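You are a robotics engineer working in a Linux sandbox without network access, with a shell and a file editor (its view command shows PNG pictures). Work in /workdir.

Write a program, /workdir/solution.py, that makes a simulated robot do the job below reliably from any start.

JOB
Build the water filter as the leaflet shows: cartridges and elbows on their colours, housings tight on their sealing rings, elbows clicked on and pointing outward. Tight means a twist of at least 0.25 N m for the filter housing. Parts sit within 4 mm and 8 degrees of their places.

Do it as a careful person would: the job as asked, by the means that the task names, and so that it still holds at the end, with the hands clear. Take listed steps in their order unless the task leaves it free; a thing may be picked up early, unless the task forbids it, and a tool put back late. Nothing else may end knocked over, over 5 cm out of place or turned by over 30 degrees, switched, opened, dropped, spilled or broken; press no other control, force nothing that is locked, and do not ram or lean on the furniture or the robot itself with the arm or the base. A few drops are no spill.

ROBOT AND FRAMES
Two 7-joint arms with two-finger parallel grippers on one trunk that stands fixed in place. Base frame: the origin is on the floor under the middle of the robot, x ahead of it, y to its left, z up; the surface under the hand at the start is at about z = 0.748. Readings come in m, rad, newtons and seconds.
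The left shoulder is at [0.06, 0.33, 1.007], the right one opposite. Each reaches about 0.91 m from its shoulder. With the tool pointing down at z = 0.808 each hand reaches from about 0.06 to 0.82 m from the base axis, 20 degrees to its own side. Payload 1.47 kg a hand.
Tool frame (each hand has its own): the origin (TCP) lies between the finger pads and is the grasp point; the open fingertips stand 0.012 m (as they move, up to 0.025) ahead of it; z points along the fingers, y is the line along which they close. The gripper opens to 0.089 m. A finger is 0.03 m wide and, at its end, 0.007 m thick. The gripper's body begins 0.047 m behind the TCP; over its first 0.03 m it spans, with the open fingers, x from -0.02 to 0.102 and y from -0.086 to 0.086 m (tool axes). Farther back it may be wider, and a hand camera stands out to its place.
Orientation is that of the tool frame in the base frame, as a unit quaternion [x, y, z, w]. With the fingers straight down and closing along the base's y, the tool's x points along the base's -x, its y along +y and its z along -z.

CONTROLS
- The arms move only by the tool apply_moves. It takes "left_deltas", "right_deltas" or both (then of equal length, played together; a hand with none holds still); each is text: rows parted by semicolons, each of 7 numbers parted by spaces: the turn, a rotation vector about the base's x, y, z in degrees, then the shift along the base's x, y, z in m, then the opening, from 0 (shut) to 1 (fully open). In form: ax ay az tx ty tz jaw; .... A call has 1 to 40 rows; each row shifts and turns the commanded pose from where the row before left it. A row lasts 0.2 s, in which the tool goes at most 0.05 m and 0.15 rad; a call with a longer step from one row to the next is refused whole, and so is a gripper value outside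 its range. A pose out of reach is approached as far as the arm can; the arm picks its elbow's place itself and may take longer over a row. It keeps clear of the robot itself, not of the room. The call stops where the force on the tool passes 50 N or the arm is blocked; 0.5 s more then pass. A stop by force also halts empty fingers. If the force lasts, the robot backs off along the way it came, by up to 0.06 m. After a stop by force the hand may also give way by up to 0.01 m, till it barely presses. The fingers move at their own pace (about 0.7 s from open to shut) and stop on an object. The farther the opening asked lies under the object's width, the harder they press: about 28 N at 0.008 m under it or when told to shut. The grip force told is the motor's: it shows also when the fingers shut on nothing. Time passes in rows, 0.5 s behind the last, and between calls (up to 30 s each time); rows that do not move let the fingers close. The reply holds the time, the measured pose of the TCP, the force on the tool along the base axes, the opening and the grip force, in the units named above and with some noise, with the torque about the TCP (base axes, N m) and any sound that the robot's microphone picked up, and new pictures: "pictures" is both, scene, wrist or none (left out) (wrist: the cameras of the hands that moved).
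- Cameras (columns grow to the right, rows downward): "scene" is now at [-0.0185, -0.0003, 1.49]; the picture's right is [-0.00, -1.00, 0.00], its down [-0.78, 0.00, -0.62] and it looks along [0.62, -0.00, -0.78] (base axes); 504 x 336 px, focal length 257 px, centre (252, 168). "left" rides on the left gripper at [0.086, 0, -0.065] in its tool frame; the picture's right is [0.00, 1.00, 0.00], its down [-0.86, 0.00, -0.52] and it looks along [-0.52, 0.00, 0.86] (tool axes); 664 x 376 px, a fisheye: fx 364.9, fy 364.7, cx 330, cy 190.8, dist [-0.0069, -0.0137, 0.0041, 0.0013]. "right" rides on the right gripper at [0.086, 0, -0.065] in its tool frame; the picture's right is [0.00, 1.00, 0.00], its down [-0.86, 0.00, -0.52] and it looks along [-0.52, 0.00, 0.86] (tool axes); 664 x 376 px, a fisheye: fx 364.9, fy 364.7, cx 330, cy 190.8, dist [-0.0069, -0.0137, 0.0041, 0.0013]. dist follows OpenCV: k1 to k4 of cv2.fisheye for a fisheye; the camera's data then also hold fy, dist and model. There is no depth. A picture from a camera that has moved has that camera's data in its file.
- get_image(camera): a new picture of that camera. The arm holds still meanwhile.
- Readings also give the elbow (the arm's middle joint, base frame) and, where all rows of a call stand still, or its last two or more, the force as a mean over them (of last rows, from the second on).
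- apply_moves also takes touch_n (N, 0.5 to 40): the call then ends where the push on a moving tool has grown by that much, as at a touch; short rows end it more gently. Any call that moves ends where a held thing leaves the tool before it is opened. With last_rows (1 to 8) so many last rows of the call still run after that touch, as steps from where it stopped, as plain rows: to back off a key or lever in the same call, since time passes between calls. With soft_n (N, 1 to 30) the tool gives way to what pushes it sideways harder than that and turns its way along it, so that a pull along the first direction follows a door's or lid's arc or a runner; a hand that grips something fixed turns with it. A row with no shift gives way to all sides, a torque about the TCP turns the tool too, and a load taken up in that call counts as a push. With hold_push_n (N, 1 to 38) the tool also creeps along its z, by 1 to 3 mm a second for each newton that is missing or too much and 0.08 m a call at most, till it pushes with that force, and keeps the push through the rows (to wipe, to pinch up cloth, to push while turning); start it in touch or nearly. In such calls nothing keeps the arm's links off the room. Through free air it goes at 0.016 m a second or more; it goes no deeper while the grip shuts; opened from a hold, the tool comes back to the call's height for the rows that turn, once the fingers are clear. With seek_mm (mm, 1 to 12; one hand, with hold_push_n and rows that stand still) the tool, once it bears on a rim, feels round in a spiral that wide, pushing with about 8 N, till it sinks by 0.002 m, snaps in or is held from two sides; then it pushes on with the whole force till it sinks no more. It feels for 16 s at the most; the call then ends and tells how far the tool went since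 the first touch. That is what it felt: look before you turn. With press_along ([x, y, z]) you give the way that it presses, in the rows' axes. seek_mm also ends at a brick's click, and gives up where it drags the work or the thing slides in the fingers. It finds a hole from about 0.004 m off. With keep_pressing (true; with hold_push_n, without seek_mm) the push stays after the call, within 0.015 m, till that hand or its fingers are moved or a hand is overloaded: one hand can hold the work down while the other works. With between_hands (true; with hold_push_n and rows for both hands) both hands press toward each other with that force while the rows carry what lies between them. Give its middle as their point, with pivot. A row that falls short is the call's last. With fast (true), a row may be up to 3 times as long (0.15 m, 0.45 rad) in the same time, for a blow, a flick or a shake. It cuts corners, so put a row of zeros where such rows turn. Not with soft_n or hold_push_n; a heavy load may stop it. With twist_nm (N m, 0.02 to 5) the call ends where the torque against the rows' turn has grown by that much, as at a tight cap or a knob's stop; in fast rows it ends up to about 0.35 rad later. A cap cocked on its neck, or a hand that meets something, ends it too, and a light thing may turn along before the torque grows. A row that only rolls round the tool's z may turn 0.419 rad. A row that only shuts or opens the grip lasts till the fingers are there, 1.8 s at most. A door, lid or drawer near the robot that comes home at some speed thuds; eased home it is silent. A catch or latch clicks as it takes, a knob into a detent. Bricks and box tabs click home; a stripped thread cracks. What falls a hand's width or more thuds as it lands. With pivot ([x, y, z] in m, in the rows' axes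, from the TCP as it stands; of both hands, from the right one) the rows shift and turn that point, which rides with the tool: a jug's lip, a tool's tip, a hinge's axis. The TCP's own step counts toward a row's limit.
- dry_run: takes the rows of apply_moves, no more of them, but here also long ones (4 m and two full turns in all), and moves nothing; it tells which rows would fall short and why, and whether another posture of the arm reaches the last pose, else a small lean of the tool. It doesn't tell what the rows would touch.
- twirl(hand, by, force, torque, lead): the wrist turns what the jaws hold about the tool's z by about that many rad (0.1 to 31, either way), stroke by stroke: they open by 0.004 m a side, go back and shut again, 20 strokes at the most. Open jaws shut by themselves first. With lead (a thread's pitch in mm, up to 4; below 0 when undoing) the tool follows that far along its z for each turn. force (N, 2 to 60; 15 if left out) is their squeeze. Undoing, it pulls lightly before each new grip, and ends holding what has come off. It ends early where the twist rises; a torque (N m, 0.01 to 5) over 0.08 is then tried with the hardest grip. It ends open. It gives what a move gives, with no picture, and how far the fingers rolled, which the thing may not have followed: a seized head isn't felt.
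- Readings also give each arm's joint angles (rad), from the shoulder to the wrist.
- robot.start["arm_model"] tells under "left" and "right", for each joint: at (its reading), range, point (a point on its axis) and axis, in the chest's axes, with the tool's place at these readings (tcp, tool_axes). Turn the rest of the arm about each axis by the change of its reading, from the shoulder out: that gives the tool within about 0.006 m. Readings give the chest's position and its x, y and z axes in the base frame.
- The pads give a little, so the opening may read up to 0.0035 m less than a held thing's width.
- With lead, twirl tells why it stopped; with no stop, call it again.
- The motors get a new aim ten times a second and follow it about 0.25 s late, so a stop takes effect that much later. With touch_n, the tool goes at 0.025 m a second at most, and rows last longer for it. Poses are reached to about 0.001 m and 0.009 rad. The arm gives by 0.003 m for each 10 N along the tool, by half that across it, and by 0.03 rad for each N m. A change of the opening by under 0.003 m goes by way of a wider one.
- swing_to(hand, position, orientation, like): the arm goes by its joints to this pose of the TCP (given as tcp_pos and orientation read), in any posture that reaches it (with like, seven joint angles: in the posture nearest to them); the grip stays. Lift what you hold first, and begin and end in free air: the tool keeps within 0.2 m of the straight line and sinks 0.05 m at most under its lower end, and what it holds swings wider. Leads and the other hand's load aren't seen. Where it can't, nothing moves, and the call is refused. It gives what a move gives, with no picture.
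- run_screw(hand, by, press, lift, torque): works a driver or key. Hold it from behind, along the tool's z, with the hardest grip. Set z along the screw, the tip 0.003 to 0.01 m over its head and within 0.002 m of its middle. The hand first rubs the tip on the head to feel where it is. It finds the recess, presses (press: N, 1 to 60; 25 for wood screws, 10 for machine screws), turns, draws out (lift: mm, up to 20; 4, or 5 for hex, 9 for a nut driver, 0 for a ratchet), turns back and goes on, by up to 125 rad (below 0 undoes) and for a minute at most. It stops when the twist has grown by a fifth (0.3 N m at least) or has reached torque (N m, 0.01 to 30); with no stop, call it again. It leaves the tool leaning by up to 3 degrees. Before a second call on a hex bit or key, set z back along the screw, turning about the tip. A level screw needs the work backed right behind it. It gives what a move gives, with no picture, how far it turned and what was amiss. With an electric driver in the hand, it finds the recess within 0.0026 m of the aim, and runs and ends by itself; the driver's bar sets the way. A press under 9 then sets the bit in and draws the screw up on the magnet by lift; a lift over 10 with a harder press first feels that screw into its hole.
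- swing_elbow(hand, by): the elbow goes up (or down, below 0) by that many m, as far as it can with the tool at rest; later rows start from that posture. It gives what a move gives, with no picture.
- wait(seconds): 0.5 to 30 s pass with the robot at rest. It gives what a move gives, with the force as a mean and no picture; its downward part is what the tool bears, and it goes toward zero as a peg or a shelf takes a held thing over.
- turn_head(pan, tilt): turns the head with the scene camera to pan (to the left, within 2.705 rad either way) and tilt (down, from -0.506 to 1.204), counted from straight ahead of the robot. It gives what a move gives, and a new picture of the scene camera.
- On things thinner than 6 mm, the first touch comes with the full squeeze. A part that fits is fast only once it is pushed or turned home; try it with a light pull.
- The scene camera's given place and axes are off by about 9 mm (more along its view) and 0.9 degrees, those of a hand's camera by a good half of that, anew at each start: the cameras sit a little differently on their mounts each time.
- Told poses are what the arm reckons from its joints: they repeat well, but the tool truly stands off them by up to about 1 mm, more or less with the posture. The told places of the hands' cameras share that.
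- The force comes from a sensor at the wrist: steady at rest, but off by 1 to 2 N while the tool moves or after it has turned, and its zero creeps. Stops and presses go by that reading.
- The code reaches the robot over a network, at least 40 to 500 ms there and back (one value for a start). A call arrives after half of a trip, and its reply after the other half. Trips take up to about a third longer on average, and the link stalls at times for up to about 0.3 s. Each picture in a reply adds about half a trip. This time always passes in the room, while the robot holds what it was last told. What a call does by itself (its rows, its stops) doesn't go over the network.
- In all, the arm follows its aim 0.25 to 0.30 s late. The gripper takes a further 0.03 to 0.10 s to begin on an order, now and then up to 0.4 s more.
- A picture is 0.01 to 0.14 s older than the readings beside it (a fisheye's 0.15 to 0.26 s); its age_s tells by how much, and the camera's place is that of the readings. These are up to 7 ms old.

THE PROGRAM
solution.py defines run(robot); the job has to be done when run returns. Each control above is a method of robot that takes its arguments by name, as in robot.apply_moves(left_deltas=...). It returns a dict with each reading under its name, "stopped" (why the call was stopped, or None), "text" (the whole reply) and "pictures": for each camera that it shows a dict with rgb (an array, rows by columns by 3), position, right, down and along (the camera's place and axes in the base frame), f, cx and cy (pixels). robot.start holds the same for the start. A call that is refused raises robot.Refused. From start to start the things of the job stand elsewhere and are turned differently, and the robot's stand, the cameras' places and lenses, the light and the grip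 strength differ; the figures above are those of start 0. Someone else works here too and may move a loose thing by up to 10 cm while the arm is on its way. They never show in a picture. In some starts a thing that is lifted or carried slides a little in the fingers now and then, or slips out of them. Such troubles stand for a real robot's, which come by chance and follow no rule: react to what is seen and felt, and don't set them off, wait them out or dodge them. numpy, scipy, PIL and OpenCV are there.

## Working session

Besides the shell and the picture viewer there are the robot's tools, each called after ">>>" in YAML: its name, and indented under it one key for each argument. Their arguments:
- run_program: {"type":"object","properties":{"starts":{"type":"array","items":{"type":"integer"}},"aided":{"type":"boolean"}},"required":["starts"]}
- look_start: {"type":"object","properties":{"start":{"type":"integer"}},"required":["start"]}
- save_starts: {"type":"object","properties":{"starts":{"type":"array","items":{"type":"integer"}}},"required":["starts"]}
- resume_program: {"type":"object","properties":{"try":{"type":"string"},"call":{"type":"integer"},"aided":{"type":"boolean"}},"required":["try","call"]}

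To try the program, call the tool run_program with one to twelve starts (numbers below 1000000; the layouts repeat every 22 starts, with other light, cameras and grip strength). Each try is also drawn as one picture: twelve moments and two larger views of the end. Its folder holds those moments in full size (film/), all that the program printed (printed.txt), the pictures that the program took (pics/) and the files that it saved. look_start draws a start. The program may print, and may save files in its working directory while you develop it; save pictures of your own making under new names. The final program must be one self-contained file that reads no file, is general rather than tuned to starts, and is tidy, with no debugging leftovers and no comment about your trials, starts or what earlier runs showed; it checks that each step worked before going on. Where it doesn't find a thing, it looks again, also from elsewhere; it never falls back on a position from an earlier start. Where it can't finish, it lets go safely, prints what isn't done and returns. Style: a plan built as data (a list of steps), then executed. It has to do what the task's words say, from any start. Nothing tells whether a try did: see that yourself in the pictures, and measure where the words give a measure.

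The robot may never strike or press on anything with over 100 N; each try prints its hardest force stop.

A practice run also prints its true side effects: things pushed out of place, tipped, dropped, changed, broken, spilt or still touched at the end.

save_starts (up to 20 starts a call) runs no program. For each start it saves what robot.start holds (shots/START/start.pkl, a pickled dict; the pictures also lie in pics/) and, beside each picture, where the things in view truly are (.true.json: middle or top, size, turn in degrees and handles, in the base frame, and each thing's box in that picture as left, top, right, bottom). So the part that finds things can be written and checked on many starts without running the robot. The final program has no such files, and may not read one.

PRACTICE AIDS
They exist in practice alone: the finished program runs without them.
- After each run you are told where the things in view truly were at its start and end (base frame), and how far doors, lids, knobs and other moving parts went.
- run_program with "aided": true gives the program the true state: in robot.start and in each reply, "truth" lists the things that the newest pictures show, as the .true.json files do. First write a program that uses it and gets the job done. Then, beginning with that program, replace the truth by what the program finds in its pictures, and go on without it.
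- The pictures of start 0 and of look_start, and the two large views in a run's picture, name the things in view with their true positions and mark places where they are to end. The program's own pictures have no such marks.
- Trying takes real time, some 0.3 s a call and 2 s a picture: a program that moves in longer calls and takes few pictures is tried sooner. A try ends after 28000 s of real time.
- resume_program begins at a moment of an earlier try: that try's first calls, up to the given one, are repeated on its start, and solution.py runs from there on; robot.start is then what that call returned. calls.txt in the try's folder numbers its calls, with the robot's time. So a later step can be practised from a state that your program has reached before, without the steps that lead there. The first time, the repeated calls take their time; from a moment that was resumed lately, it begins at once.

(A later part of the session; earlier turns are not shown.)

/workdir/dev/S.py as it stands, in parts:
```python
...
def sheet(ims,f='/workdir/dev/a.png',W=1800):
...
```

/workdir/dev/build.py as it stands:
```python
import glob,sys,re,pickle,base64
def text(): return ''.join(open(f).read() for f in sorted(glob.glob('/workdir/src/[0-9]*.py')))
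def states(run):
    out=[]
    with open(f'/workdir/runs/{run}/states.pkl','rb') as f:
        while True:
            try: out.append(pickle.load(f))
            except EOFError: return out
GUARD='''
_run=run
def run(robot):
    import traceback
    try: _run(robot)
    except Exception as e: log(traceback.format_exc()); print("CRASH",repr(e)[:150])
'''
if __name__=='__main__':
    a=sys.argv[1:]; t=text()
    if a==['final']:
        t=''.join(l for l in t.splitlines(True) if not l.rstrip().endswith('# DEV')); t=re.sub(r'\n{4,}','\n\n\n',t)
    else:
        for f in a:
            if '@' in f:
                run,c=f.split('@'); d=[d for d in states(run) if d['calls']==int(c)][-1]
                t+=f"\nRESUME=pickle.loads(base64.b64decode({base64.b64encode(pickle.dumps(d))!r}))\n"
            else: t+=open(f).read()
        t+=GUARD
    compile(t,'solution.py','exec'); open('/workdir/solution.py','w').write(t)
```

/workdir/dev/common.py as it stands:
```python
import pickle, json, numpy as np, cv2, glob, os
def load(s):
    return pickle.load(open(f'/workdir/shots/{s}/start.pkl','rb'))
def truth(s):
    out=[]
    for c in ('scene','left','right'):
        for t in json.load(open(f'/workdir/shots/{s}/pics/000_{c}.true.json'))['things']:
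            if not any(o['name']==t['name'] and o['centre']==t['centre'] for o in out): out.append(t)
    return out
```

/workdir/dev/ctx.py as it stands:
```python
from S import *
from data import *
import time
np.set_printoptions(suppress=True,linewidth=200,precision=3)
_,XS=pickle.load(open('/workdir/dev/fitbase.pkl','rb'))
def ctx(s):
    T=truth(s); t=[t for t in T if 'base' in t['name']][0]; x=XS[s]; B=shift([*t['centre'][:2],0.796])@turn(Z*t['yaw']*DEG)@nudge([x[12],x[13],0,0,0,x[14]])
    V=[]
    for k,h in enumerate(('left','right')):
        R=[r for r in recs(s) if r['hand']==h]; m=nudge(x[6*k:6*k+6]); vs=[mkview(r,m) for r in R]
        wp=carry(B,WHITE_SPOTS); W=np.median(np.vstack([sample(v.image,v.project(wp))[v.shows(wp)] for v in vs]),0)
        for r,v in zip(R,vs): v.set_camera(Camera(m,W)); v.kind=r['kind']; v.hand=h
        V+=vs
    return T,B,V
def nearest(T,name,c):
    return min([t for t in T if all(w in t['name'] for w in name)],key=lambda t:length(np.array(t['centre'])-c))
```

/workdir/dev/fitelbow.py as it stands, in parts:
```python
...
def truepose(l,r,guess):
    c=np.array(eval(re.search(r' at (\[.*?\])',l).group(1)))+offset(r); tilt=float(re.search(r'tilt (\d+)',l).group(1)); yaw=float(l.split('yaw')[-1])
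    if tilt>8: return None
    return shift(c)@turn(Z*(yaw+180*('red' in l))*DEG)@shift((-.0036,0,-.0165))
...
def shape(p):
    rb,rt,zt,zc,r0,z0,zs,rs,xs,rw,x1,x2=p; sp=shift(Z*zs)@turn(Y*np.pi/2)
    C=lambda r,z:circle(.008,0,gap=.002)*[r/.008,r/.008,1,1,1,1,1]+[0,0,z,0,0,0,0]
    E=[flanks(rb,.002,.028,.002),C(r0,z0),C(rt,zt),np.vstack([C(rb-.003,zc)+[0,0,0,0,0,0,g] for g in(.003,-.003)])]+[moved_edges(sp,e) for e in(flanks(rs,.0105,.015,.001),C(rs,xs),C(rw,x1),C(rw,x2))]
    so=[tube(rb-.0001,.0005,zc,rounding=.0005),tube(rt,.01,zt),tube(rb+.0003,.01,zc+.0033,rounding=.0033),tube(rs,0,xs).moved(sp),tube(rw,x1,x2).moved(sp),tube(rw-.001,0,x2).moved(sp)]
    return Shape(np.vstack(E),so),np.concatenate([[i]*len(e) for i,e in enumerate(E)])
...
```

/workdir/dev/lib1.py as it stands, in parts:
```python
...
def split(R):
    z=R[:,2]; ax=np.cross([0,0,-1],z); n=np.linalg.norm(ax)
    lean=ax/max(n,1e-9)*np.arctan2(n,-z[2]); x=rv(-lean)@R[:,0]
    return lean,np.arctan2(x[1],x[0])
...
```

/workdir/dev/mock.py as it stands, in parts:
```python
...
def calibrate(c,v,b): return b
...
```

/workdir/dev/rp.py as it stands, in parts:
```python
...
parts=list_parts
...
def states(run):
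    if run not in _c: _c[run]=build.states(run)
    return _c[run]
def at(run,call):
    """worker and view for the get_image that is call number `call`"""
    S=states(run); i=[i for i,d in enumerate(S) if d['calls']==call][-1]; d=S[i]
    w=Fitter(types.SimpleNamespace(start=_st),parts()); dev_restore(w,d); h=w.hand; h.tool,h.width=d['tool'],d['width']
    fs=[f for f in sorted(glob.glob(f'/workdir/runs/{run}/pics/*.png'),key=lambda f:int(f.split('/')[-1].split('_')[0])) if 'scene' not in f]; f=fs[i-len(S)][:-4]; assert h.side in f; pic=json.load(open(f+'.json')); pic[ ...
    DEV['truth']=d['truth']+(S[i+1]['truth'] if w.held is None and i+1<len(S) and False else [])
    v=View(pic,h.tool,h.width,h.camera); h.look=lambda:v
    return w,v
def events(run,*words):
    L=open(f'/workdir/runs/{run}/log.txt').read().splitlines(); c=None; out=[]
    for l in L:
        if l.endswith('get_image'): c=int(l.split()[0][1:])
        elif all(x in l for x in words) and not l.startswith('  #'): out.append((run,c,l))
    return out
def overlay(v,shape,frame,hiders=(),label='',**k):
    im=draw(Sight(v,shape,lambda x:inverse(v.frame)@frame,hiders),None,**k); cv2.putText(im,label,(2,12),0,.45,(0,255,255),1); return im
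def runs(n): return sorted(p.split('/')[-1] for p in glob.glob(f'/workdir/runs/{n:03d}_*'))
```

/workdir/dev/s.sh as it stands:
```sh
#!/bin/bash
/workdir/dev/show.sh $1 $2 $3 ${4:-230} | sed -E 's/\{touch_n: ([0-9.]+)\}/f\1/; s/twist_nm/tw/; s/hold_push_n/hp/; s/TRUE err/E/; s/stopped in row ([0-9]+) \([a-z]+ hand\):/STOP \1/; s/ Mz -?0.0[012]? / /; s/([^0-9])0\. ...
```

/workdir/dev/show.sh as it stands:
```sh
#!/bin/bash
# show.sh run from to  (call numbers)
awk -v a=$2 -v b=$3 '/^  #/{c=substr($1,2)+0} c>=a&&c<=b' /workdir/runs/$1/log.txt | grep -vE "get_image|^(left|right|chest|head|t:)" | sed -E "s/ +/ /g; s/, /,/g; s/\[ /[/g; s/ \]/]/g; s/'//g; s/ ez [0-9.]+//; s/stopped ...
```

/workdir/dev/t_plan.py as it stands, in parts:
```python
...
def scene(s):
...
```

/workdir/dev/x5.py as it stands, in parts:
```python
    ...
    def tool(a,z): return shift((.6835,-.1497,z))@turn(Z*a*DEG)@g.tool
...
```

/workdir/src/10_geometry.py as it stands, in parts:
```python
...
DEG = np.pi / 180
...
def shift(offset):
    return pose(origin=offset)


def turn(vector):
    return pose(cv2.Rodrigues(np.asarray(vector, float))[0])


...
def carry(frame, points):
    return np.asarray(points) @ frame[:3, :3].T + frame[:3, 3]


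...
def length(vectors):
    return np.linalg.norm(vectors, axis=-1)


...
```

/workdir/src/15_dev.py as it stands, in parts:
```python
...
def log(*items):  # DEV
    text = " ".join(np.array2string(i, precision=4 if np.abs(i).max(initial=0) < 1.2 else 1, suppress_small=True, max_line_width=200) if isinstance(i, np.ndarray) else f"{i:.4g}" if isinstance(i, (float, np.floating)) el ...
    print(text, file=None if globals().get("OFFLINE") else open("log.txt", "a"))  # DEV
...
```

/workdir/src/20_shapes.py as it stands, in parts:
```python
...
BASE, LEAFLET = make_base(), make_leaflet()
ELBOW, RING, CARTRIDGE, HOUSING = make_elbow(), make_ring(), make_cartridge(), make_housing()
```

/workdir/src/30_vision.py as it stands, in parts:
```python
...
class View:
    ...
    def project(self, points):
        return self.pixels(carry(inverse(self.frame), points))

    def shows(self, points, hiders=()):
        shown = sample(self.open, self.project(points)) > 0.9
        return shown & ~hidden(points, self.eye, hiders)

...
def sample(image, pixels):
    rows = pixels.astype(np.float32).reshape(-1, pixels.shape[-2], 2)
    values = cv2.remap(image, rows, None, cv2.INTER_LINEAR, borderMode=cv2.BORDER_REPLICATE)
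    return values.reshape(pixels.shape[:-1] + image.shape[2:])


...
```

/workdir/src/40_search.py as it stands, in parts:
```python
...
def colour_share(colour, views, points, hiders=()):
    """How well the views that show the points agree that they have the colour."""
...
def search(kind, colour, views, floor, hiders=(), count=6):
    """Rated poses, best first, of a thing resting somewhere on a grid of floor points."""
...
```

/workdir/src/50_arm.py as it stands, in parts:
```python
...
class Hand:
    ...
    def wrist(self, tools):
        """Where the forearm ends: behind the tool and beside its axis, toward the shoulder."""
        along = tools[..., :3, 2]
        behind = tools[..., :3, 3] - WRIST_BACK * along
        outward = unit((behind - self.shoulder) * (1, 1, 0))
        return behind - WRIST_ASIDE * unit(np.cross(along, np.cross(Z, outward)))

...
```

View /workdir/dev/a.png

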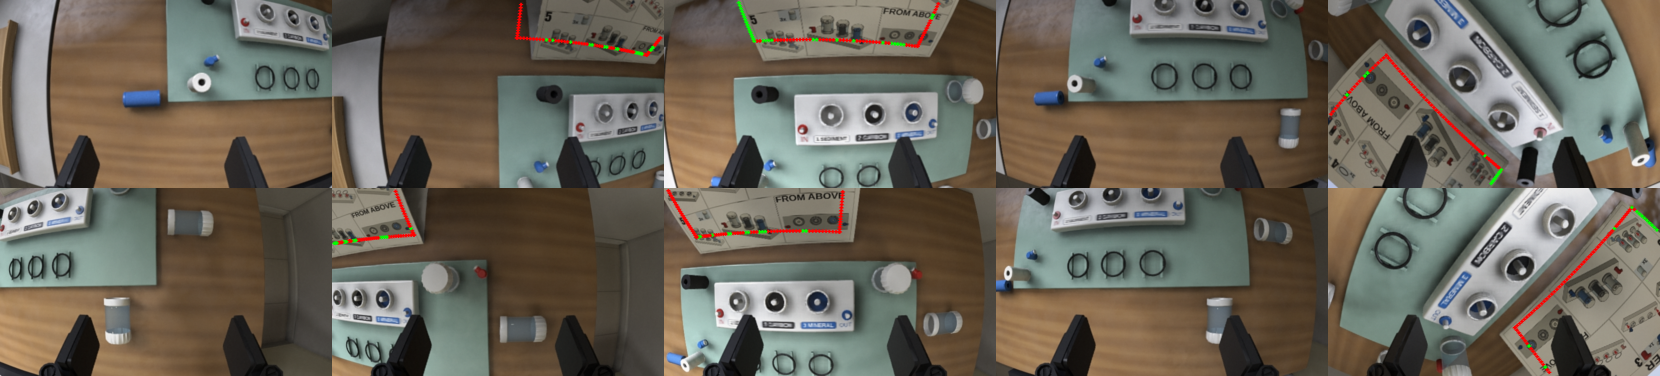

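```bash
cd /workdir/dev; export OMP_NUM_THREADS=1 OPENBLAS_NUM_THREADS=1; cat t_scene.py | head -30; cat > t1.py <<'E'
from rp import *
import S; S.log=lambda *a:0
np.set_printoptions(precision=2)
for run in runs(16):
    S_=states(run)[:10]; V=[at(run,d['calls']) for d in S_]; w=V[-1][0]; views=[v for _,v in V]
    T=[t for d in S_ for t in d['truth'] if 'leaflet' in t['name']][0]
    f=shift((*T['centre'][:2],.748))@turn(Z*(T['yaw']+90)*DEG)
    out=[]
    for h,own in zip(w.hands,(views[:5],views[5:])):
        calibrate(h.camera,own,w.scene.base); P=carry(f,LEAFLET.core)
        for v in own[2],own[4]:
            r,g,b=np.log(sample(v.image,v.project(P))[v.shows(P)]/v.white+.02).T
            out.append(np.median([r-b,g-(r+b)/2,(r+g+b)/3],axis=1))
    print(run[-2:],T['centre'][:2],T['yaw'],*out)
E
python t1.py; cat /tmp/fit_b.txt
```

```text
from ctx import *
import sys,io,contextlib
from multiprocessing import Pool
cv2.setNumThreads(1)
def parts(): return [Part('red elbow',ELBOW,'red'),Part('blue elbow',ELBOW,'blue'),Part('white cartridge',CARTRIDGE,'grey',-.2),Part('black cartridge',CARTRIDGE,'grey',-1.7),Part('blue cartridge',CARTRIDGE,'blue')]+[Part('ring',RING,'dark line') for _ in range(3)]+[Part('housing',HOUSING,'pale') for _ in range(3)]
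def one(s):
  with contextlib.redirect_stdout(io.StringIO()) as o:
    T=truth(s); sc=Scene(parts()); V=[]; t0=time.time()
    for k,h in enumerate(('left','right')):
        R=[r for r in recs(s) if r['hand']==h]; vs=[mkview(r) for r in R[:4]]; cam=Camera()
        fit_fingers(cam,vs); sc.base=None; sc.find_base(vs)
        vs.append(mkview(R[5])); sc.base=calibrate(cam,vs,levelled(sc.base,.796)); V+=vs
        d=inverse(nudge(XS[s][6*k:6*k+6]))@cam.mount; print('mount',d[:3,3]*1000,turn_between(pose(),d)*1000,time.time()-t0)
    sc.find_fixtures(V); sc.find_parts(V)
    for p in sc.parts:
        t=nearest(T,p.name.split(),p.middle) if p.known else None
        if t is None or length(p.middle-t['centre'])>.008: print('BAD',p.name,t)
        if p.colour=='grey': print('shade',p.name,shade_of(V,carry(p.frame,p.kind.core),sc.hiders(p)))
    print('time',time.time()-t0)
  return s,o.getvalue(),sc
if __name__=='__main__':
    for s,o,sc in Pool(2).imap(one,[int(a) for a in sys.argv[1:]] or STARTS): print(s); print(o); pickle.dump(dict(base=sc.base,board=sc.board,leaflet=sc.leaflet,table=(sc.table.frame,sc.table.half),parts=[p.frame for p in sc.parts]),open(f'scene{s}.pkl','wb'))
22 [0.92, 0.008] -90.0 [ 0.08  0.03 -0.5 ] [ 0.08  0.03 -0.27] [ 0.07  0.03 -0.44] [ 0.08  0.03 -0.64]
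23 [0.91, 0.086] -94.0 [ 0.15  0.03 -0.14] [ 0.16  0.03 -0.32] [ 0.15  0.04 -0.31] [ 0.15  0.04 -0.28]
24 [0.908, 0.071] -88.0 [ 0.17  0.05 -0.17] [ 0.18  0.05 -0.4 ] [ 0.18  0.04 -0.46] [ 0.18  0.05 -0.45]
25 [0.964, -0.041] -90.0 [ 0.05  0.01 -0.04] [0.05 0.01 0.01] [ 0.05  0.01 -0.07] [ 0.05  0.01 -0.02]
26 [0.964, 0.05] -86.0 [ 0.07  0.02 -0.15] [ 0.06  0.02 -0.04] [ 0.08  0.02 -0.28] [ 0.08  0.02 -0.25]
27 [0.909, 0.061] -88.0 [ 0.13  0.04 -0.08] [0.12 0.04 0.04] [ 0.12  0.03 -0.29] [ 0.12  0.03 -0.21]
28 [0.902, 0.028] -88.0 [ 0.11  0.03 -0.28] [ 0.1   0.03 -0.13] [ 0.1   0.03 -0.43] [ 0.1   0.03 -0.26]
29 [0.89, -0.066] -90.0 [ 0.12  0.03 -0.4 ] [0.08 0.03 0.02] [ 0.08  0.02 -0.39] [ 0.07  0.02 -0.14]
30 [0.913, 0.067] -93.0 [ 0.09  0.04 -0.28] [ 0.09  0.04 -0.16] [ 0.08  0.04 -0.44] [ 0.08  0.04 -0.4 ]
31 [0.914, 0.167] -90.0 [ 0.07  0.02 -0.08] [ 0.07  0.02 -0.13] [ 0.09  0.02 -0.14] [ 0.09  0.02 -0.14]
32 [0.894, 0.074] -92.0 [ 0.1   0.02 -0.31] [ 0.1   0.02 -0.15] [ 0.12  0.03 -0.5 ] [ 0.1   0.02 -0.28]
33 [0.915, 0.049] -89.0 [ 0.1   0.03 -0.35] [ 0.09  0.03 -0.07] [ 0.09  0.03 -0.33] [ 0.08  0.03 -0.32]
```

```bash
cd /workdir/dev; ./s.sh 016_start23 259 268 | cut -c1-170; echo; ./s.sh 016_start23 40 47 | cut -c1-170; echo; ./s.sh 016_start23 159 168 | cut -c1-170; echo; ./s.sh 016_start25 150 161| cut -c1-190; echo;  ./s.sh 016_start28 258 269| cut -c1-190; cat /tmp/fit_b.txt
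```

```text
sight base .775 [1.052 1.140 .361] [-.031 -.037 -.169] E [1.6 .3 .4] [.679,.109,.79] -90.0
VERIFY housing .608 .615 [.690 -.176 .325] [-.107 .255 0.] E [1.4 -.5 .7] at [.691,.109,.85] tilt 0/.2 yaw -99.0
===== housing white neck
leg housing right tilt 45 w .059 cost .258 .297 3.182 to [.36 0. .748] [0. 0. 1.] False
 #260 l n19 p [.3,.4197,1.0497] F [.3,-1.1,-.5] w .0691 0 T[.691,.109,.85] 0/-99
 #261 r n26 p [.663,-.3373,.8296] F [2.3,2.7,-.5] Mz .19 w .0689 .1 T[.671,-.302,.778] 90/180
confirm housing .116 [.019 -.476 1.145] [1.166 -.004 .091] E [1.2 1.1 .8] at [.671,-.302,.778] tilt 90/90.4 yaw 180.0
SETBACK the housing was not seen where it was expected
 #263 r n23 p [.5718,-.3715,.9879] F [.0,.6,.2] Mz -.06 w .0888 .1 T[.671,-.302,.778] 90/180
 #265 r n11 p [.572,-.231,.9881] F [.1,.3,.1] Mz -.03 w .0888 0 T[.671,-.302,.778] 90/180
found pale housing .725 [.672 -.250 .778] [-.001 -1. .000]
leg housing right tilt 45 w .059 cost .279 .297 3.203 to [.36 0. .748] [0. 0. 1.] False
 #267 r n27 p [.6724,-.3368,.8283] F [2.4,2.7,-.3] Mz .25 w .0689 .1 T[.671,-.302,.778] 90/180
confirm housing .111 [-2.5 .1 -.8] [-.7 -0. 1.7] E [.1 1.8 -0.] at [.671,-.302,.778] tilt 90/89.2 yaw 180.0
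SETBACK the housing was not seen where it was expected

 #40 l n2 p [.4406,-.0753,.7794] F [.1,-.5,-.6] Mz .06 w .0276 28.3 T[.453,-.074,.759] 90/90
 #41 l n32 p [.3619,.1214,.8042] F [.9,-1.9,1.2] Mz -.08 w .0276 28.3 T[.365,.102,.792] 0/-153
inspect red elbow .827 [1.5 6.6 -2.2] [22.4 -.3 -12.7] E [1.1 .5 .8] at [.365,.102,.792] tilt 0/.1 yaw -153.0
 #43 l n10 p [.3686,.1185,.7858] F [-1.5,-2.7,6.7] Mz .04 w .0276 28.4 T[.363,.1,.774] 1/-179
 #44 l n3 p [.3678,.1182,.7851] F [-1.3,-3.4,10.9] w .0276 27.7 T[.362,.099,.773] 1/-179
 #45 l n22 f2.5 p [.3679,.1183,.7851] F [.3,.1,.0] Mz -.05 w .0276 28.4 TOUCH 2 T[.362,.099,.773] 1/-179
 #46 l n2 p [.3677,.1183,.7851] F [.1,-.1,-.1] w .0372 0 T[.364,.099,.764] 0/-178
 #47 l n7 p [.3671,.1183,.8301] F [-.3,.0,.3] Mz .03 w .0372 0 T[.364,.099,.764] 0/-178
SETBACK the red elbow did not meet the ground where it should

sight base .682 [.027 .174 -.449] [-.046 -.108 -.068] E [1. .5 -.4] [.679,.109,.79] -90.0
VERIFY white cartridge .817 .821 [0. -0. 2.1] [-.053 .056 .005] E [.9 -.6 2.1] at [.691,.198,.836] tilt 180/.1 yaw 17.0
===== black cartridge black neck
leg black cartridge left tilt -90 w .034 cost .088 .150 2.924 to [.36 0. .766] [.5 .866 0.] False
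 #160 l n25 p [.4769,.2667,.8347] F [1.1,-.7,4.5] Mz .03 w .0473 .2 T[.453,.245,.791] 18/164
 #161 l n3 p [.4753,.2657,.8338] F [.7,-.8,4.8] w .0473 .4 T[.453,.244,.791] 18/164
confirm black cartridge .047 [-4.7 -5.1 -.1] [-.2 -.2 -11.7] E [22.4 23.6 -13.3] at [.453,.244,.791] tilt 18/89.7 yaw 164.0
SETBACK the black cartridge was not seen where it was expected
 #163 l n15 p [.374,.1954,.9858] F [1.2,.3,2.6] w .0883 .1 T[.446,.234,.788] 0/164
 #164 l n3 p [.3751,.1962,.988] F [1.5,.4,2.9] Mz -.03 w .0883 .1 T[.446,.234,.788] 0/164
 #166 l n11 p [.3749,.3357,.9877] F [1.4,-.2,2.8] w .0883 0 T[.441,.321,.788] 0/-161
review blue cartridge .906
found grey cartridge .815 [.446 .234 .748] [-.003 -.002 1.]
leg black cartridge left tilt 15 w .034 cost .029 .039 .068 to [.691 .109 .804] [0. 0. 1.] True
 #168 l n22 p [.4451,.2371,.8647] F [.5,-.4,2.4] w .0449 .1 T[.446,.234,.788] 0/164

 #150 l n24 p [.7217,-.0514,.9026] F [.5,-.2,-.4] w .0348 28.5 T[.728,-.05,.873] 0/102
inspect black cartridge .661 [1.8 -.4 .3] [-.1 1.8 -.1] E [1.8 -.7 1.7] at [.728,-.05,.873] tilt 0/1.9 yaw 102.0
sight base .838 [-.502 .386 .372] [.031 .033 -.064] E [.8 -.7 .4] [.714,-.051,.79] -87.0
line up [-2.2 -.6 -10.5]
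 #152 l n5 p [.7192,-.0517,.8919] F [.8,-.3,-.3] w .0348 27.6 T[.725,-.051,.862] 1/102
inspect black cartridge .680 [1.6 .1 -.5] [.1 2.6 0.] E [3.9 .1 3.3] at [.725,-.051,.862] tilt 1/2.8 yaw 102.0
sight base .844 [-.012 .070 .317] [.002 .022 -.024] E [.8 -.7 .3] [.714,-.051,.79] -87.0
line up [-.879 -.146 -.951]
 #154 l n6 p [.7178,-.0518,.8909] F [.6,-.7,-.6] Mz .04 w .0348 27.8 T[.722,-.051,.861] 4/102
inspect black cartridge .596 [4.4 0. -2.7] [-0. 1.8 -0.] E [7.9 .1 7.6] at [.722,-.051,.861] tilt 4/2.1 yaw 102.0
sight base .850 [-.007 -.186 .558] [-.017 .014 .027] E [.8 -.8 .6] [.714,-.051,.79] -87.0
line up [-2.4 -.3 -4.]
 #156 l n5 p [.7172,-.0519,.8912] F [1.3,.2,3.9] w .0348 27.7 T[.721,-.051,.861] 6/102
 #157 l n3 p [.7167,-.0515,.8912] F [3.0,1.0,7.7] w .0348 28.5 T[.72,-.051,.861] 5/101
SETBACK the left arm fell short of a pose
 #158 l n26 p [.3897,.1109,.8273] F [.2,.2,-1.3] w .0348 28.1 T[.391,.109,.797] 7/19
 #159 l n27 f2.5 p [.3915,.1101,.82] F [-.3,.3,.5] w .0348 28.3 TOUCH 8 T[.392,.108,.79] 6/19
 #160 l n2 p [.3907,.1101,.82] F [-.4,-.3,.2] Mz .04 w .0451 .2 T[.392,.113,.788] 0/19
 #161 l n7 p [.3906,.1105,.8648] F [.0,.3,.2] w .0451 .1 T[.392,.113,.788] 0/19
SETBACK the black cartridge did not meet the ground where it should

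 #258 l n39 {hp: 4,tw: .38} p [.6867,.013,.892] F [-2.0,1.2,2.3] w .0585 27.3 STOP 3 TQ T[.689,.014,.85] 0/144
 #259 l n2 p [.6866,.0129,.8919] F [-.4,-.1,.4] w .0687 .1 T[.689,.014,.85] 0/144
 #260 l n2 p [.6878,.0126,.8913] F [-.1,.0,.4] w .0687 .1 T[.689,.014,.85] 0/144
turned 737
 #261 l n7 p [.6879,.0127,.9359] F [-.7,-.1,.3] w .0687 0 T[.689,.014,.85] 0/144
sight base .757 [.300 .651 -.167] [-.073 .122 .069] E [-.2 -.3 -.2] [.677,.014,.79] -90.0
VERIFY housing .590 .589 [.256 .238 .832] [.401 .200 .002] E [-.3 -.6 .6] at [.689,.014,.85] tilt 0/.3 yaw 144.0
===== housing white neck
leg housing right tilt -30 w .059 cost 1.033 1.187 2.219 to [.688 .101 .808] [0. 0. 1.] True
 #263 l n20 p [.2996,.4206,1.0485] F [-.8,-.2,.1] w .0687 0 T[.689,.014,.85] 0/144
 #264 l n3 p [.3002,.4195,1.0507] F [-.6,-.1,.4] w .0687 .1 T[.689,.014,.85] 0/144
 #265 r n20 p [.369,-.2816,.9316] F [.7,-.3,-1.0] Mz .08 w .0687 .1 {OOR: row 12 (row 12: joint 4 at its end (1 is at the shoulder); short by .025 m and .122 rad)} T[0
SETBACK the right arm fell short of a pose
leg housing right tilt -30 w .059 cost 1.16 1.187 2.346 to [.688 .101 .808] [0. 0. 1.] True
 #266 r n11 p [.3699,-.2811,.9307] F [.6,.0,-.8] Mz .06 w .0687 .1 {OOR: row 1 (row 1: joint 4 at its end (1 is at the shoulder); short by .004 m and .052 rad)} T[.4
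SETBACK the right arm fell short of a pose
leg housing right tilt -30 w .059 cost 1.85 1.187 3.037 to [.688 .101 .808] [0. 0. 1.] True
 #267 r n10 p [.3824,-.2601,.8271] F [.5,-.5,-1.0] Mz .12 w .0687 .1 T[.419,-.262,.777] 90/86
confirm housing .66 [-1.3 .1 -.5] [.029 .376 .233] E [-1.3 -1.4 1.] at [.419,-.262,.777] tilt 90/89.7 yaw 86.0
 #269 r n12 f5 p [.3812,-.2602,.7819] F [.1,.1,.1] w .0687 .1 T[.419,-.262,.777] 90/86
```

```bash
cd /workdir/dev; export OMP_NUM_THREADS=1 OPENBLAS_NUM_THREADS=1; grep -E "^(found|review).*(grey|black) cart" ../runs/016_start23/log.txt | cut -c1-120; cat > t1.py <<'E'
from rp import *
import S; S.log=lambda *a:0
np.set_printoptions(precision=3)
print([(d['calls'],t['centre'],t['tilt']) for d in states('016_start23')[:60:4] for t in d['truth'] if 'black' in t['name']])
ims=[]
for r,c in [(23,262),(25,151),(25,153),(25,155)]:
    w,v=at(f'016_start{r}',c); p=w.held or min([p for p in w.scene.parts if p.seat is None],key=lambda p:length(p.middle-v.tool[:3,3]))
    f=v.tool@w.in_hand if w.held else p.frame
    ims.append(overlay(v,p.kind.shape,f,label=f'{r} {c}',sc=2,pad=25,gamma=.55))
    if not w.held:
        P=carry(f,p.kind.core); print(v.shows(P),colour_share('pale',[v],P)); r,g,b=np.log(sample(v.image,v.project(P))/v.white+.02).T; print(np.array([r-b,g-(r+b)/2,(r+g+b)/3]).round(2))
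sheet(ims,W=1500)
E
python t1.py; cat /tmp/fit_b.txt; grep -h "out of reach" ../runs/016*/log.txt | sed -E 's/.*(#[0-9]+) t[0-9]+ (.) .* p (\[[^]]*\]).*row [0-9]+: /\1 \2 \3 /; s/\(1 is at the shoulder\)//; s/\}.*//' | head -24
```

```text
found grey cartridge 0.8687 [0.442  0.2359 0.7489] [-0.004  -0.0023  1.    ]
found grey cartridge 0.7725 [0.8138 0.377  0.7674] [ 0.9995 -0.0319  0.0037]
review black cartridge 0.1756
found grey cartridge 0.5648 [0.5094 0.2455 0.7776] [-0.856   0.5168  0.0113]
found grey cartridge 0.8152 [0.4468 0.2342 0.7489] [-0.0034 -0.0022  1.    ]
[(6, [0.441, 0.235, 0.788], 0), (14, [0.441, 0.235, 0.788], 0), (23, [0.441, 0.235, 0.788], 0), (38, [0.441, 0.235, 0.788], 0), (53, [0.446, 0.234, 0.788], 0), (68, [0.446, 0.234, 0.788], 0), (82, [0.446, 0.234, 0.788], 0), (92, [0.446, 0.234, 0.788], 0), (109, [0.446, 0.234, 0.788], 0), (124, [0.446, 0.234, 0.788], 0), (139, [0.446, 0.234, 0.788], 0), (152, [0.446, 0.234, 0.788], 0), (165, [0.446, 0.234, 0.788], 0), (175, [0.692, 0.109, 0.864], 1), (188, [0.691, 0.11, 0.836], 0)]
[ True  True  True  True  True  True  True  True  True  True] [0.    0.    0.    0.032 0.    0.    0.    1.    1.    0.   ]
[[ 0.31  0.31  0.29  0.28  0.31  0.31  0.29  0.05  0.1   0.29]
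 [ 0.03  0.05  0.03  0.03  0.03  0.03  0.04  0.01  0.02  0.03]
 [-1.26 -1.24 -1.09 -1.07 -1.14 -1.22 -1.11 -0.35 -0.84 -1.12]]
#265 r [0.369, -0.2816, 0.9316] joint 4 at its end ; short by 0.025 m and 0.122 rad)'
#266 r [0.3699, -0.2811, 0.9307] joint 4 at its end ; short by 0.004 m and 0.052 rad)'
#220 r [0.6763, 0.0246, 1.0015] joint 1 at its end ; short by 0.005 m and 0.017 rad)'
#217 l [0.6775, 0.0409, 0.8961] joint 1 at its end ; short by 0.006 m and 0.052 rad)'
#228 l [0.6643, 0.0241, 0.8959] joint 1 at its end ; short by 0.01 m and 0.017 rad)'
#506 r [0.6789, 0.0654, 1.0165] joint 1 at its end ; short by 0.007 m and 0.035 rad)'
#1022 l [0.3472, 0.2631, 0.9677] the arm would meet the robot's body; short by 0.02 m and 0.087 rad)"
#1023 l [0.3472, 0.263, 0.9676] the arm would meet the robot's body; short by 0.021 m and 0.035 rad)"
#1024 l [0.3472, 0.263, 0.9676] the arm would meet the robot's body; short by 0.021 m and 0.035 rad)"
#1025 l [0.3472, 0.263, 0.9676] the arm would meet the robot's body; short by 0.021 m and 0.035 rad)"
#1026 l [0.3472, 0.263, 0.9676] the arm would meet the robot's body; short by 0.021 m and 0.035 rad)"
#1027 l [0.3472, 0.263, 0.9676] the arm would meet the robot's body; short by 0.021 m and 0.035 rad)"
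#1028 l [0.3472, 0.263, 0.9676] the arm would meet the robot's body; short by 0.021 m and 0.035 rad)"
```

View /workdir/dev/a.png

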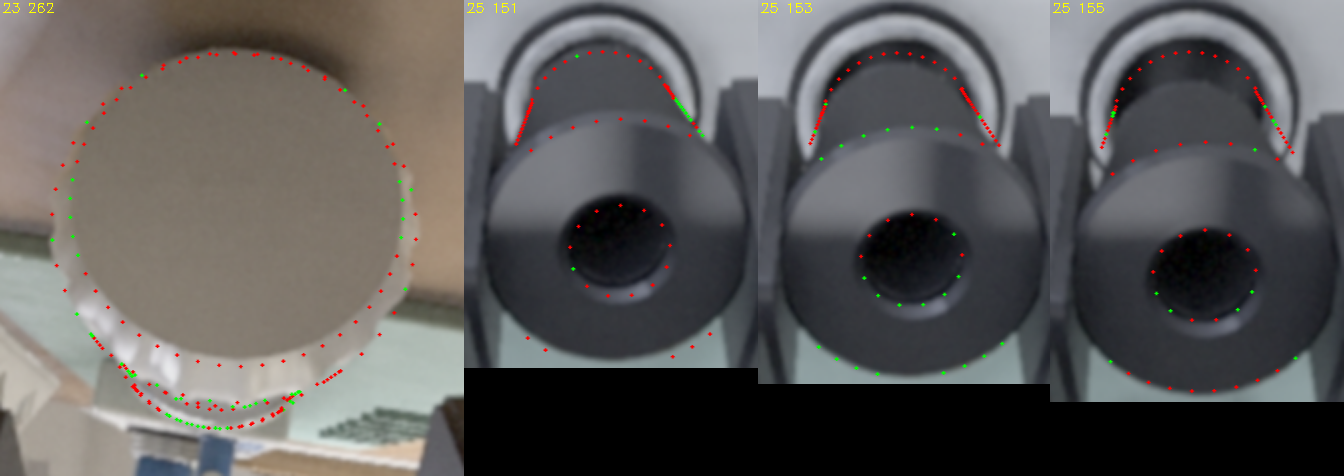

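```bash
cd /workdir/dev; export OMP_NUM_THREADS=1 OPENBLAS_NUM_THREADS=1; cat > t1.py <<'E'
from rp import *
import S; S.log=lambda *a:0
np.set_printoptions(precision=3)
run='016_start23'; c=events(run,'review black')[0][1]; cs=[d['calls'] for d in states(run)]; i=cs.index(c); ims=[]
w2,_=at(run,cs[i+1])
for c in cs[i-1:i+1]:
    w,v=at(run,c); p=w.scene.parts[3]
    for f in p.frame,w2.scene.parts[3].frame: ims.append(overlay(v,p.kind.shape,f,label=f'{c}',sc=2,pad=45,gamma=.7))
    P=carry(p.frame,p.kind.core); r,g,b=np.log(sample(v.image,v.project(P))/v.white+.02).T; print(np.array([r-b,g-(r+b)/2,(r+g+b)/3]).round(2),v.white)
sheet(ims,W=1500)
for run,c in (('016_start28',268),):
    w,v=at(run,c); h=w.hand; t=shift(np.array([.369,-.2816,.9316])-v.tool[:3,3])@v.tool; print(h.wrist(t),length(h.wrist(t)-h.shoulder),length(h.wrist(v.tool)-h.shoulder))
E
python t1.py; cat /tmp/fit_b.txt; ./s.sh 016_start33 1018 1023; ./s.sh 016_start30 213 228;  ./s.sh 016_start30 500 506
```

```text
[[ 0.43  0.35  0.25  0.34 -0.08]
 [ 0.1  -0.02  0.01 -0.02 -0.04]
 [-2.41 -2.15 -2.08 -2.18 -0.31]] [182.61  178.586 178.779]
[[ 0.36  0.28  0.3   0.08 -0.09]
 [ 0.01 -0.01  0.03 -0.05 -0.06]
 [-2.1  -1.94 -1.94 -1.63 -0.83]] [182.61  178.586 178.779]
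[ 0.119 -0.291  0.995] 0.07133816853961589 0.1474352832642161
 #1018 l n12 p [.5599,.1995,1.0679] F [.2,-.2,-.3] w .0888 0 T[.365,.295,.778] 90/30
 #1020 l n12 p [.3402,.1594,1.0672] F [.2,.0,-.2] w .0888 .1 T[.365,.295,.778] 90/30
review black cartridge .813
review blue cartridge .865
review housing .622
review housing .720
review housing .773
leg housing left tilt -30 w .059 cost .426 .650 1.077 to [.681 .129 .808] [0. 0. 1.] True
 #1022 l n23 p [.3472,.2631,.9677] F [.1,-.1,.2] Mz .03 w .0688 0 {OOR: "row 12 (row 12: the arm would meet the robots body; short by .02 m and .087 rad)"} T[.365,.29
SETBACK the left arm fell short of a pose
 #1023 l n13 p [.3472,.263,.9676] F [.1,.0,-.1] w .0888 0 {OOR: "row 1 (row 1: the arm would meet the robots body; short by .021 m and .035 rad)"} T[.365,.295,
SETBACK the left arm fell short of a pose
 #213 l n11 f5 p [.5362,.0398,.7859] F [.0,-.2,.1] w .0696 .1 T[.536,.039,.77] 0/-90
 #214 l n2 p [.5363,.0398,.7861] F [.1,.1,-.1] w .0589 1.4 T[.536,.04,.772] 4/-90
 #215 l n2 p [.5363,.0398,.7861] F [.2,-.2,.0] w .0627 .1 T[.536,.04,.77] 0/-90
 #216 l n2 p [.5363,.0399,.7861] F [.3,.0,-.2] w .0589 3.4 T[.536,.04,.771] 1/-90
 #217 l n25 p [.6775,.0409,.8961] F [.1,.2,.4] w .0589 3.7 {OOR: row 17 (row 17: joint 1 at its end (1 is at the shoulder); short by .006 m and .052 rad)} T[.67
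SETBACK the left arm fell short of a pose
 #218 l n20 p [.3402,.0492,.7968] F [.5,.1,.9] w .0589 2.8 T[.34,.049,.782] 1/171
 #219 l n32 f2.5 p [.3403,.0485,.7693] F [-.2,-.3,.2] w .0589 3.3 TOUCH 20 T[.34,.048,.755] 1/170
 #220 l n2 p [.3404,.0485,.7693] F [-.1,-.1,-.1] w .0696 .1 T[.34,.048,.75] 0/171
 #221 l n6 p [.3405,.0491,.8141] F [-.2,-.2,-.2] w .0696 .1 T[.34,.048,.75] 0/171
leg ring left tilt 0 w .059 cost 1.061 2.2 3.261 to [.693 .040 .804] [0. 0. 1.] True
 #222 l n27 p [.5368,-.0491,.8299] F [-.3,.2,-1.0] w .0696 0 T[.536,-.051,.77] 0/-90
confirm ring .869 [.593 .030 1.017] [.182 .150 -.148] E [1.3 1.5 2.3] at [.536,-.051,.77] tilt 0/.0 yaw -90.0
 #224 l n11 f5 p [.5379,-.049,.7857] F [-.2,.2,.1] w .0696 0 T[.536,-.051,.77] 0/-90
 #225 l n2 p [.5379,-.0491,.7858] F [-.1,-.2,.2] w .0589 .4 T[.536,-.049,.774] 8/-90
 #226 l n2 p [.5379,-.049,.7857] F [.1,.0,.0] w .0627 0 T[.536,-.049,.77] 0/-90
 #227 l n2 p [.5379,-.049,.7858] F [.1,-.1,-.1] w .0589 2.9 T[.536,-.049,.771] 2/-90
 #228 l n18 p [.6643,.0241,.8959] F [-.4,-.5,.0] w .0589 2.4 {OOR: row 10 (row 10: joint 1 at its end (1 is at the shoulder); short by .01 m and .017 rad)} T[.66
SETBACK the left arm fell short of a pose
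sight base .741 [.763 .087 .654] [-.175 .090 -.009] E [1.5 .9 .7] [.681,.04,.79] -90.0
VERIFY housing .566 .569 [-.062 -.412 -.031] [.371 .410 .054] E [.7 .8 .6] at [.693,.04,.85] tilt 0/.4 yaw 31.0
===== housing white neck
leg housing right tilt -30 w .059 cost 1.029 1.4 2.43 to [.694 .128 .808] [0. 0. 1.] True
 #501 l n20 p [.2999,.4196,1.0498] F [.0,-.1,.0] w .0688 0 T[.693,.04,.85] 0/31
 #502 r n28 p [.6061,-.3747,.8264] F [-3.1,.4,1.3] Mz -.43 w .0688 .1 T[.613,-.34,.777] 90/0
confirm housing .805 [.2 -1.9 -1.8] [-1.039 -.003 -.071] E [.7 .8 1.] at [.613,-.34,.777] tilt 90/89.6 yaw .0
 #504 r n12 f5 p [.6142,-.377,.7816] F [.1,-.1,.1] w .0688 0 T[.613,-.34,.777] 90/0
 #505 r n2 p [.6143,-.3773,.7817] F [.0,.1,.1] w .0589 27.8 T[.615,-.34,.777] 90/1
 #506 r n30 p [.6789,.0654,1.0165] F [4.3,-1.2,.6] Mz .16 w .0589 27.2 {OOR: row 22 (row 22: joint 1 at its end (1 is at the shoulder); short by .007 m and .035 rad)} T[0
SETBACK the right arm fell short of a pose
```

View /workdir/dev/a.png

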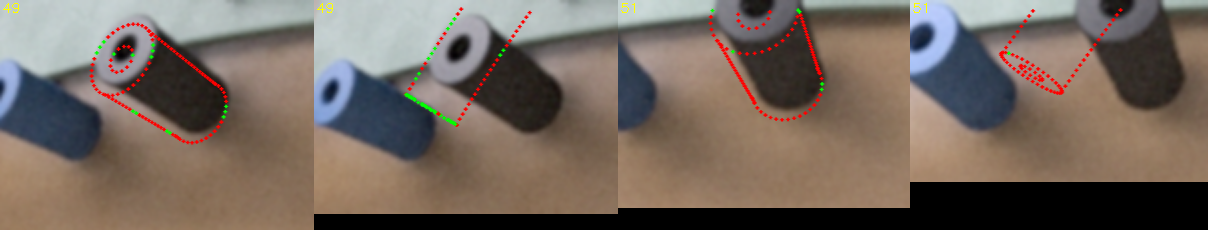

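```bash
cd /workdir/dev; export OMP_NUM_THREADS=1 OPENBLAS_NUM_THREADS=1; python - <<'E'
import common
s=common.load(0); m=s['arm_model']
for h in ('left','right'):
    print(h,{k:v for k,v in m[h].items() if k!='joints'} if isinstance(m[h],dict) else '')
    for j in m[h]['joints']: print(j)
E
ls; grep -E " l n" ../runs/016_start30/log.txt | sed -E 's/.*(#[0-9]+) .* p (\[[^]]*\]).* ez ([0-9.]+).*/\1 \3/' | head -130 | awk 'NR%4==0' | tr '\n' ' '; for r in ../runs/016*; do grep -oE "ez [0-9.]+" $r/log.txt | awk '{print $2}' | sort -n | sed -n '1p' | tr '\n' ' '; done; cat /tmp/fit_b.txt
```

```text
left {'at': [0.69516, -0.25482, -0.24679, 2.06804, -0.06493, 1.32069, -2.67053], 'range': [[-3.05433, 3.05433], [-2.02458, 2.05949], [-3.05433, 3.05433], [-0.05236, 3.15905], [-3.05433, 3.05433], [-1.65806, 3.10669], [-3.05433, 3.05433]], 'point': [[0.06, 0.33, 0.0], [0.06, 0.33, 0.0], [0.0033, 0.3773, 0.2835], [0.0493, 0.3556, 0.2964], [0.3642, 0.2005, 0.2868], [0.3642, 0.2005, 0.2868], [0.432, 0.166, 0.1899]], 'axis': [[0.0, 0.0, -1.0], [0.6406, 0.7679, 0.0], [0.1936, -0.1615, -0.9677], [0.4396, 0.8961, -0.0616], [-0.8632, 0.4405, 0.2467], [0.4548, 0.8906, 0.0013], [-0.0014, -0.0008, 1.0]], 'slides': [False, False, False, False, False, False, False], 'tcp': [0.4322, 0.1661, 0.0401], 'tool_axes': [[-1.0, 0.0012, -0.0014], [0.0012, 1.0, 0.0008], [0.0014, 0.0008, -1.0]]}
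S.py
a.png
b.png
build.py
bundle.py
c.png
c0l.npy
c0r.npy
cam.py
cartridge.png
col.py
common.py
ctx.py
data.py
e.py
ed.py
elbow.png
epi.pkl
fing.py
fing2.py
fitbase.pkl
fitbase.py
fitelbow.py
fitparts.py
found.pkl
head.py
housing.png
leaflet.png
lib0.py
lib1.py
m0.png
m1.png
meas.py
mock.py
mont.py
o.txt
ring.png
rp.py
s.sh
sb.sh
scene1.pkl
scene10.pkl
scene11.pkl
scene17.pkl
scene18.pkl
scene19.pkl
scene21.pkl
scene3.pkl
scene4.pkl
scene6.pkl
scene7.pkl
scene9.pkl
show.sh
t1.py
t2.py
t3.py
t_close.py
t_fit.py
t_plan.py
t_scene.py
t_search.py
x1.py
x2.py
x3.py
x4.py
x5.py
x6.py
x7.py
x8.py
x_probe.py
#8 1.28 #27 1.25 #32 1.3 #40 1.25 #65 1.11 #71 1.16 #75 1.16 #81 1.16 #85 1.12 #89 1.11 #95 1.16 #102 1.16 #106 1.16 #112 1.15 #116 1.14 #123 1.12 #129 1.02 #134 1.03 #199 1.22 #204 1.13 #209 1.13 #215 1.17 #219 1.05 #224 1.08 #228 1.08 #232 0.99 #237 1.03 #242 1.1 #247 1.11 #253 1.2 #258 1.3 #262 1.23 1.09 1.09 1.23 1.05 1.08 0.91 1.11 0.96 0.95 1.14 1.1 0.89 Traceback (most recent call last):
  File "<stdin>", line 5, in <module>
KeyError: 'joints'
```

```bash
cd /workdir/dev; for i in $(seq 50); do pgrep -f t_fit >/dev/null || break; sleep 10; done; cat /tmp/fit_b.txt; ./s.sh 016_start26 218 232 | cut -c1-190; grep -n "red elbow" ../runs/016_start26/log.txt | tail -3 | cut -c1-200; python - <<'E'
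import build
for r in (26,):
  last=None
  for d in build.states(f'016_start{r}'):
    for t in d['truth']:
        if 'red elbow' in t['name'] and round(t['yaw']/3)!=last: last=round(t['yaw']/3); print(d['calls'],t['centre'],t['yaw'])
E
```

```text
 #218 l n30 p [.5547,-.134,.8936] F [.3,-.3,-.4] w .0689 .1 T[.556,-.136,.809] 0/-130
confirm housing .700 [.744 -.723 .582] [-.384 -.158 .003] E [-.8 -.4 1.3] at [.556,-.136,.809] tilt 0/.3 yaw -130.0
 #220 l n11 f5 p [.5545,-.1341,.8485] F [-.3,.1,-.1] w .0689 .1 T[.556,-.136,.809] 0/-130
 #221 l n2 p [.5545,-.1341,.8488] F [-.2,.2,-.1] w .0588 22.9 T[.554,-.136,.809] 0/-131
 #222 l n24 p [.5712,-.101,1.0045] F [.0,1.4,.2] Mz -.03 w 0 18.8 STOP 10 the held thing left the tool {heard: thud} T[.574,-.132,.809] 0/-135
SETBACK the left hand STOP 10 the held thing left the tool; the commanded pose is now the measured one
 #223 l n18 p [.3007,.4204,1.0493] F [-.3,.3,.0] w 0 18.6 T[.729,.095,.85] 0/159
 #224 r n14 p [.4714,-.1718,.9879] F [-.1,.2,.3] w .0889 .1 T[.574,-.132,.809] 0/-135
 #226 r n11 p [.4714,-.0325,.9875] F [.0,.3,.4] w .0889 0 T[.574,-.132,.809] 0/-135
found pale housing .716 [.572 -.131 .759] [.002 -.004 1.]
leg housing left tilt 15 w .059 cost .119 .435 .555 to [.728 .181 .808] [0. 0. 1.] True
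 #228 r n17 p [.2995,-.4199,1.0497] F [.4,.7,.6] w .0889 0 T[.574,-.132,.809] 0/-135
 #229 l n25 p [.5735,-.1298,.8917] F [.2,.1,.0] w .0693 .1 T[.574,-.132,.809] 0/-135
confirm housing .682 [.506 -.899 .754] [-.477 -.196 -.002] E [-1. -.5 .3] at [.574,-.132,.809] tilt 0/.2 yaw -135.0
 #231 l n11 f5 p [.5736,-.129,.8469] F [.0,.0,.1] w .0693 0 T[.574,-.132,.809] 0/-135
 #232 l n2 p [.5738,-.1293,.8476] F [-.1,.1,.0] w .0588 23 T[.574,-.132,.81] 0/-135
78:inspect red elbow 0.6558 [-0.0778 -0.0618 -0.0908] [-0.   1.4 14.1] TRUE err [3.2 1.9 0.9] at [0.695, 0.244, 0.816] tilt 1/0.9 yaw -32.0
82:inspect red elbow 0.6309 [ 0.1377 -0.1164 -0.1038] [-0.223  -0.0391 -0.0504] TRUE err [2.2 1.8 1.2] at [0.695, 0.244, 0.816] tilt 1/0.9 yaw -18.0
88:VERIFY red elbow 0.3165 0.374 [-0.8666 -1.066   0.6252] [ 0.3  0.5 -1.7] TRUE err [ 3.1  1.  -0. ] at [0.695, 0.244, 0.816] tilt 1/0.7 yaw -18.0
5 [0.814, 0.09, 0.776] 124.0
32 [0.344, 0.167, 0.789] 119.0
42 [0.696, 0.245, 0.843] -89.0
45 [0.694, 0.246, 0.833] -32.0
52 [0.695, 0.244, 0.816] -18.0
```

```bash
cd /workdir/dev; export OMP_NUM_THREADS=1 OPENBLAS_NUM_THREADS=1; cat /tmp/fit_b.txt; pgrep -f t_fit; cat > t1.py <<'E'
from rp import *
import S,re; S.log=lambda *a:0
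ims=[]; seen={}
for run in runs(16):
    for _,c,l in events(run,'cartridge','TRUE'):
        k=l.split()[0]; tilt=int(re.search(r'tilt (\d+)',l).group(1)); key=(l.split()[1],k,round(tilt/90))
        if (k=='confirm' and key[2]==1 or k=='VERIFY') and seen.get(key,0)<(3 if k=='confirm' else 1):
            seen[key]=seen.get(key,0)+1; w,v=at(run,c); p=[p for p in w.scene.parts if p.name in l][0]
            px=v.project(carry(p.frame,CARTRIDGE.shape.edges[:,:3])); lo=np.maximum(px.min(0)-10,0).astype(int); hi=(px.max(0)+10).astype(int)
            im=(255*(v.image[lo[1]:hi[1],lo[0]:hi[0],::-1].clip(0,255)/255)**.7).astype(np.uint8); im=cv2.resize(im,None,fx=1.5,fy=1.5,interpolation=cv2.INTER_CUBIC); cv2.putText(im,f'{tilt}',(2,12),0,.45,(0,255,255),1); ims.append((key,im))
sheet([i for _,i in sorted(ims,key=lambda a:a[0])],W=1500)
E
python t1.py
```

```text
4945
4984
4985
```

View /workdir/dev/a.png

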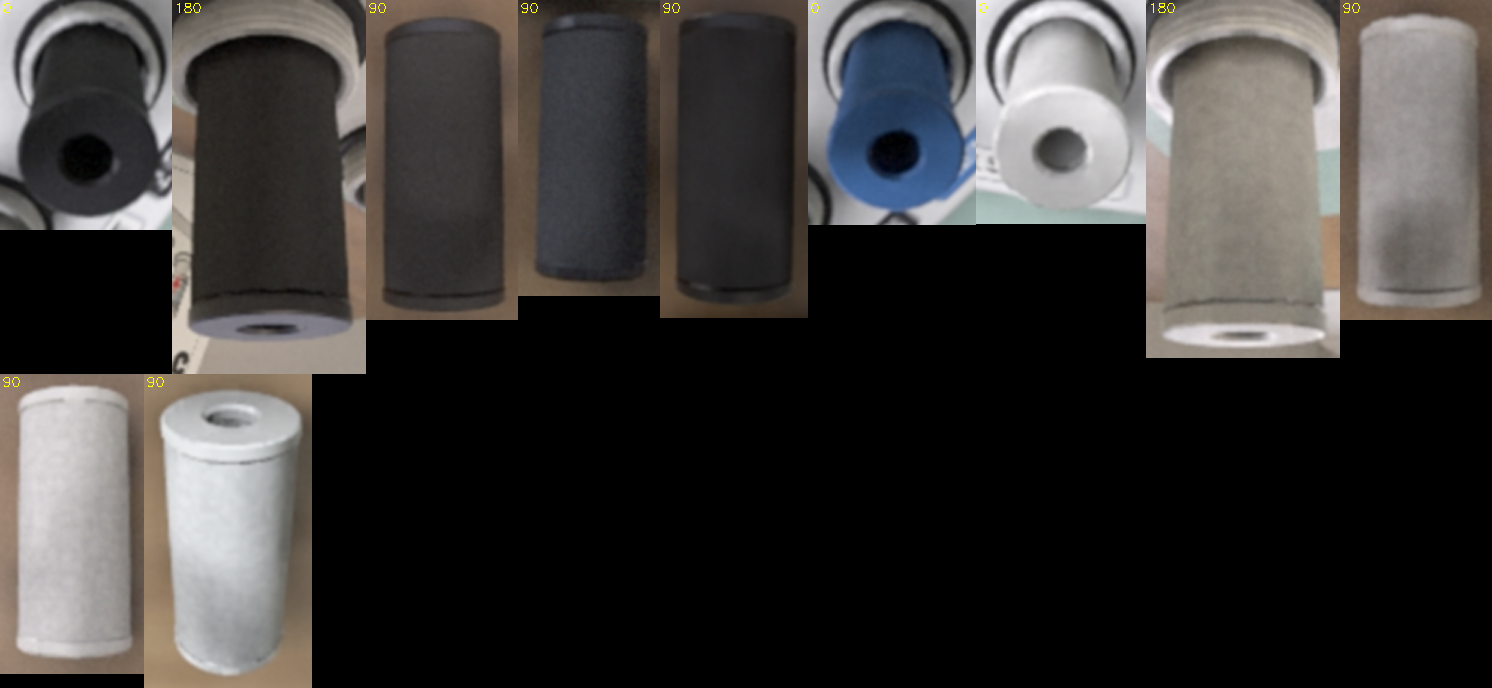

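```bash
ps -o pid,etime,time,stat,cmd -p 4945,4984,4985; cat /tmp/fit_b.txt
```

```text
  PID     ELAPSED     TIME STAT CMD
```

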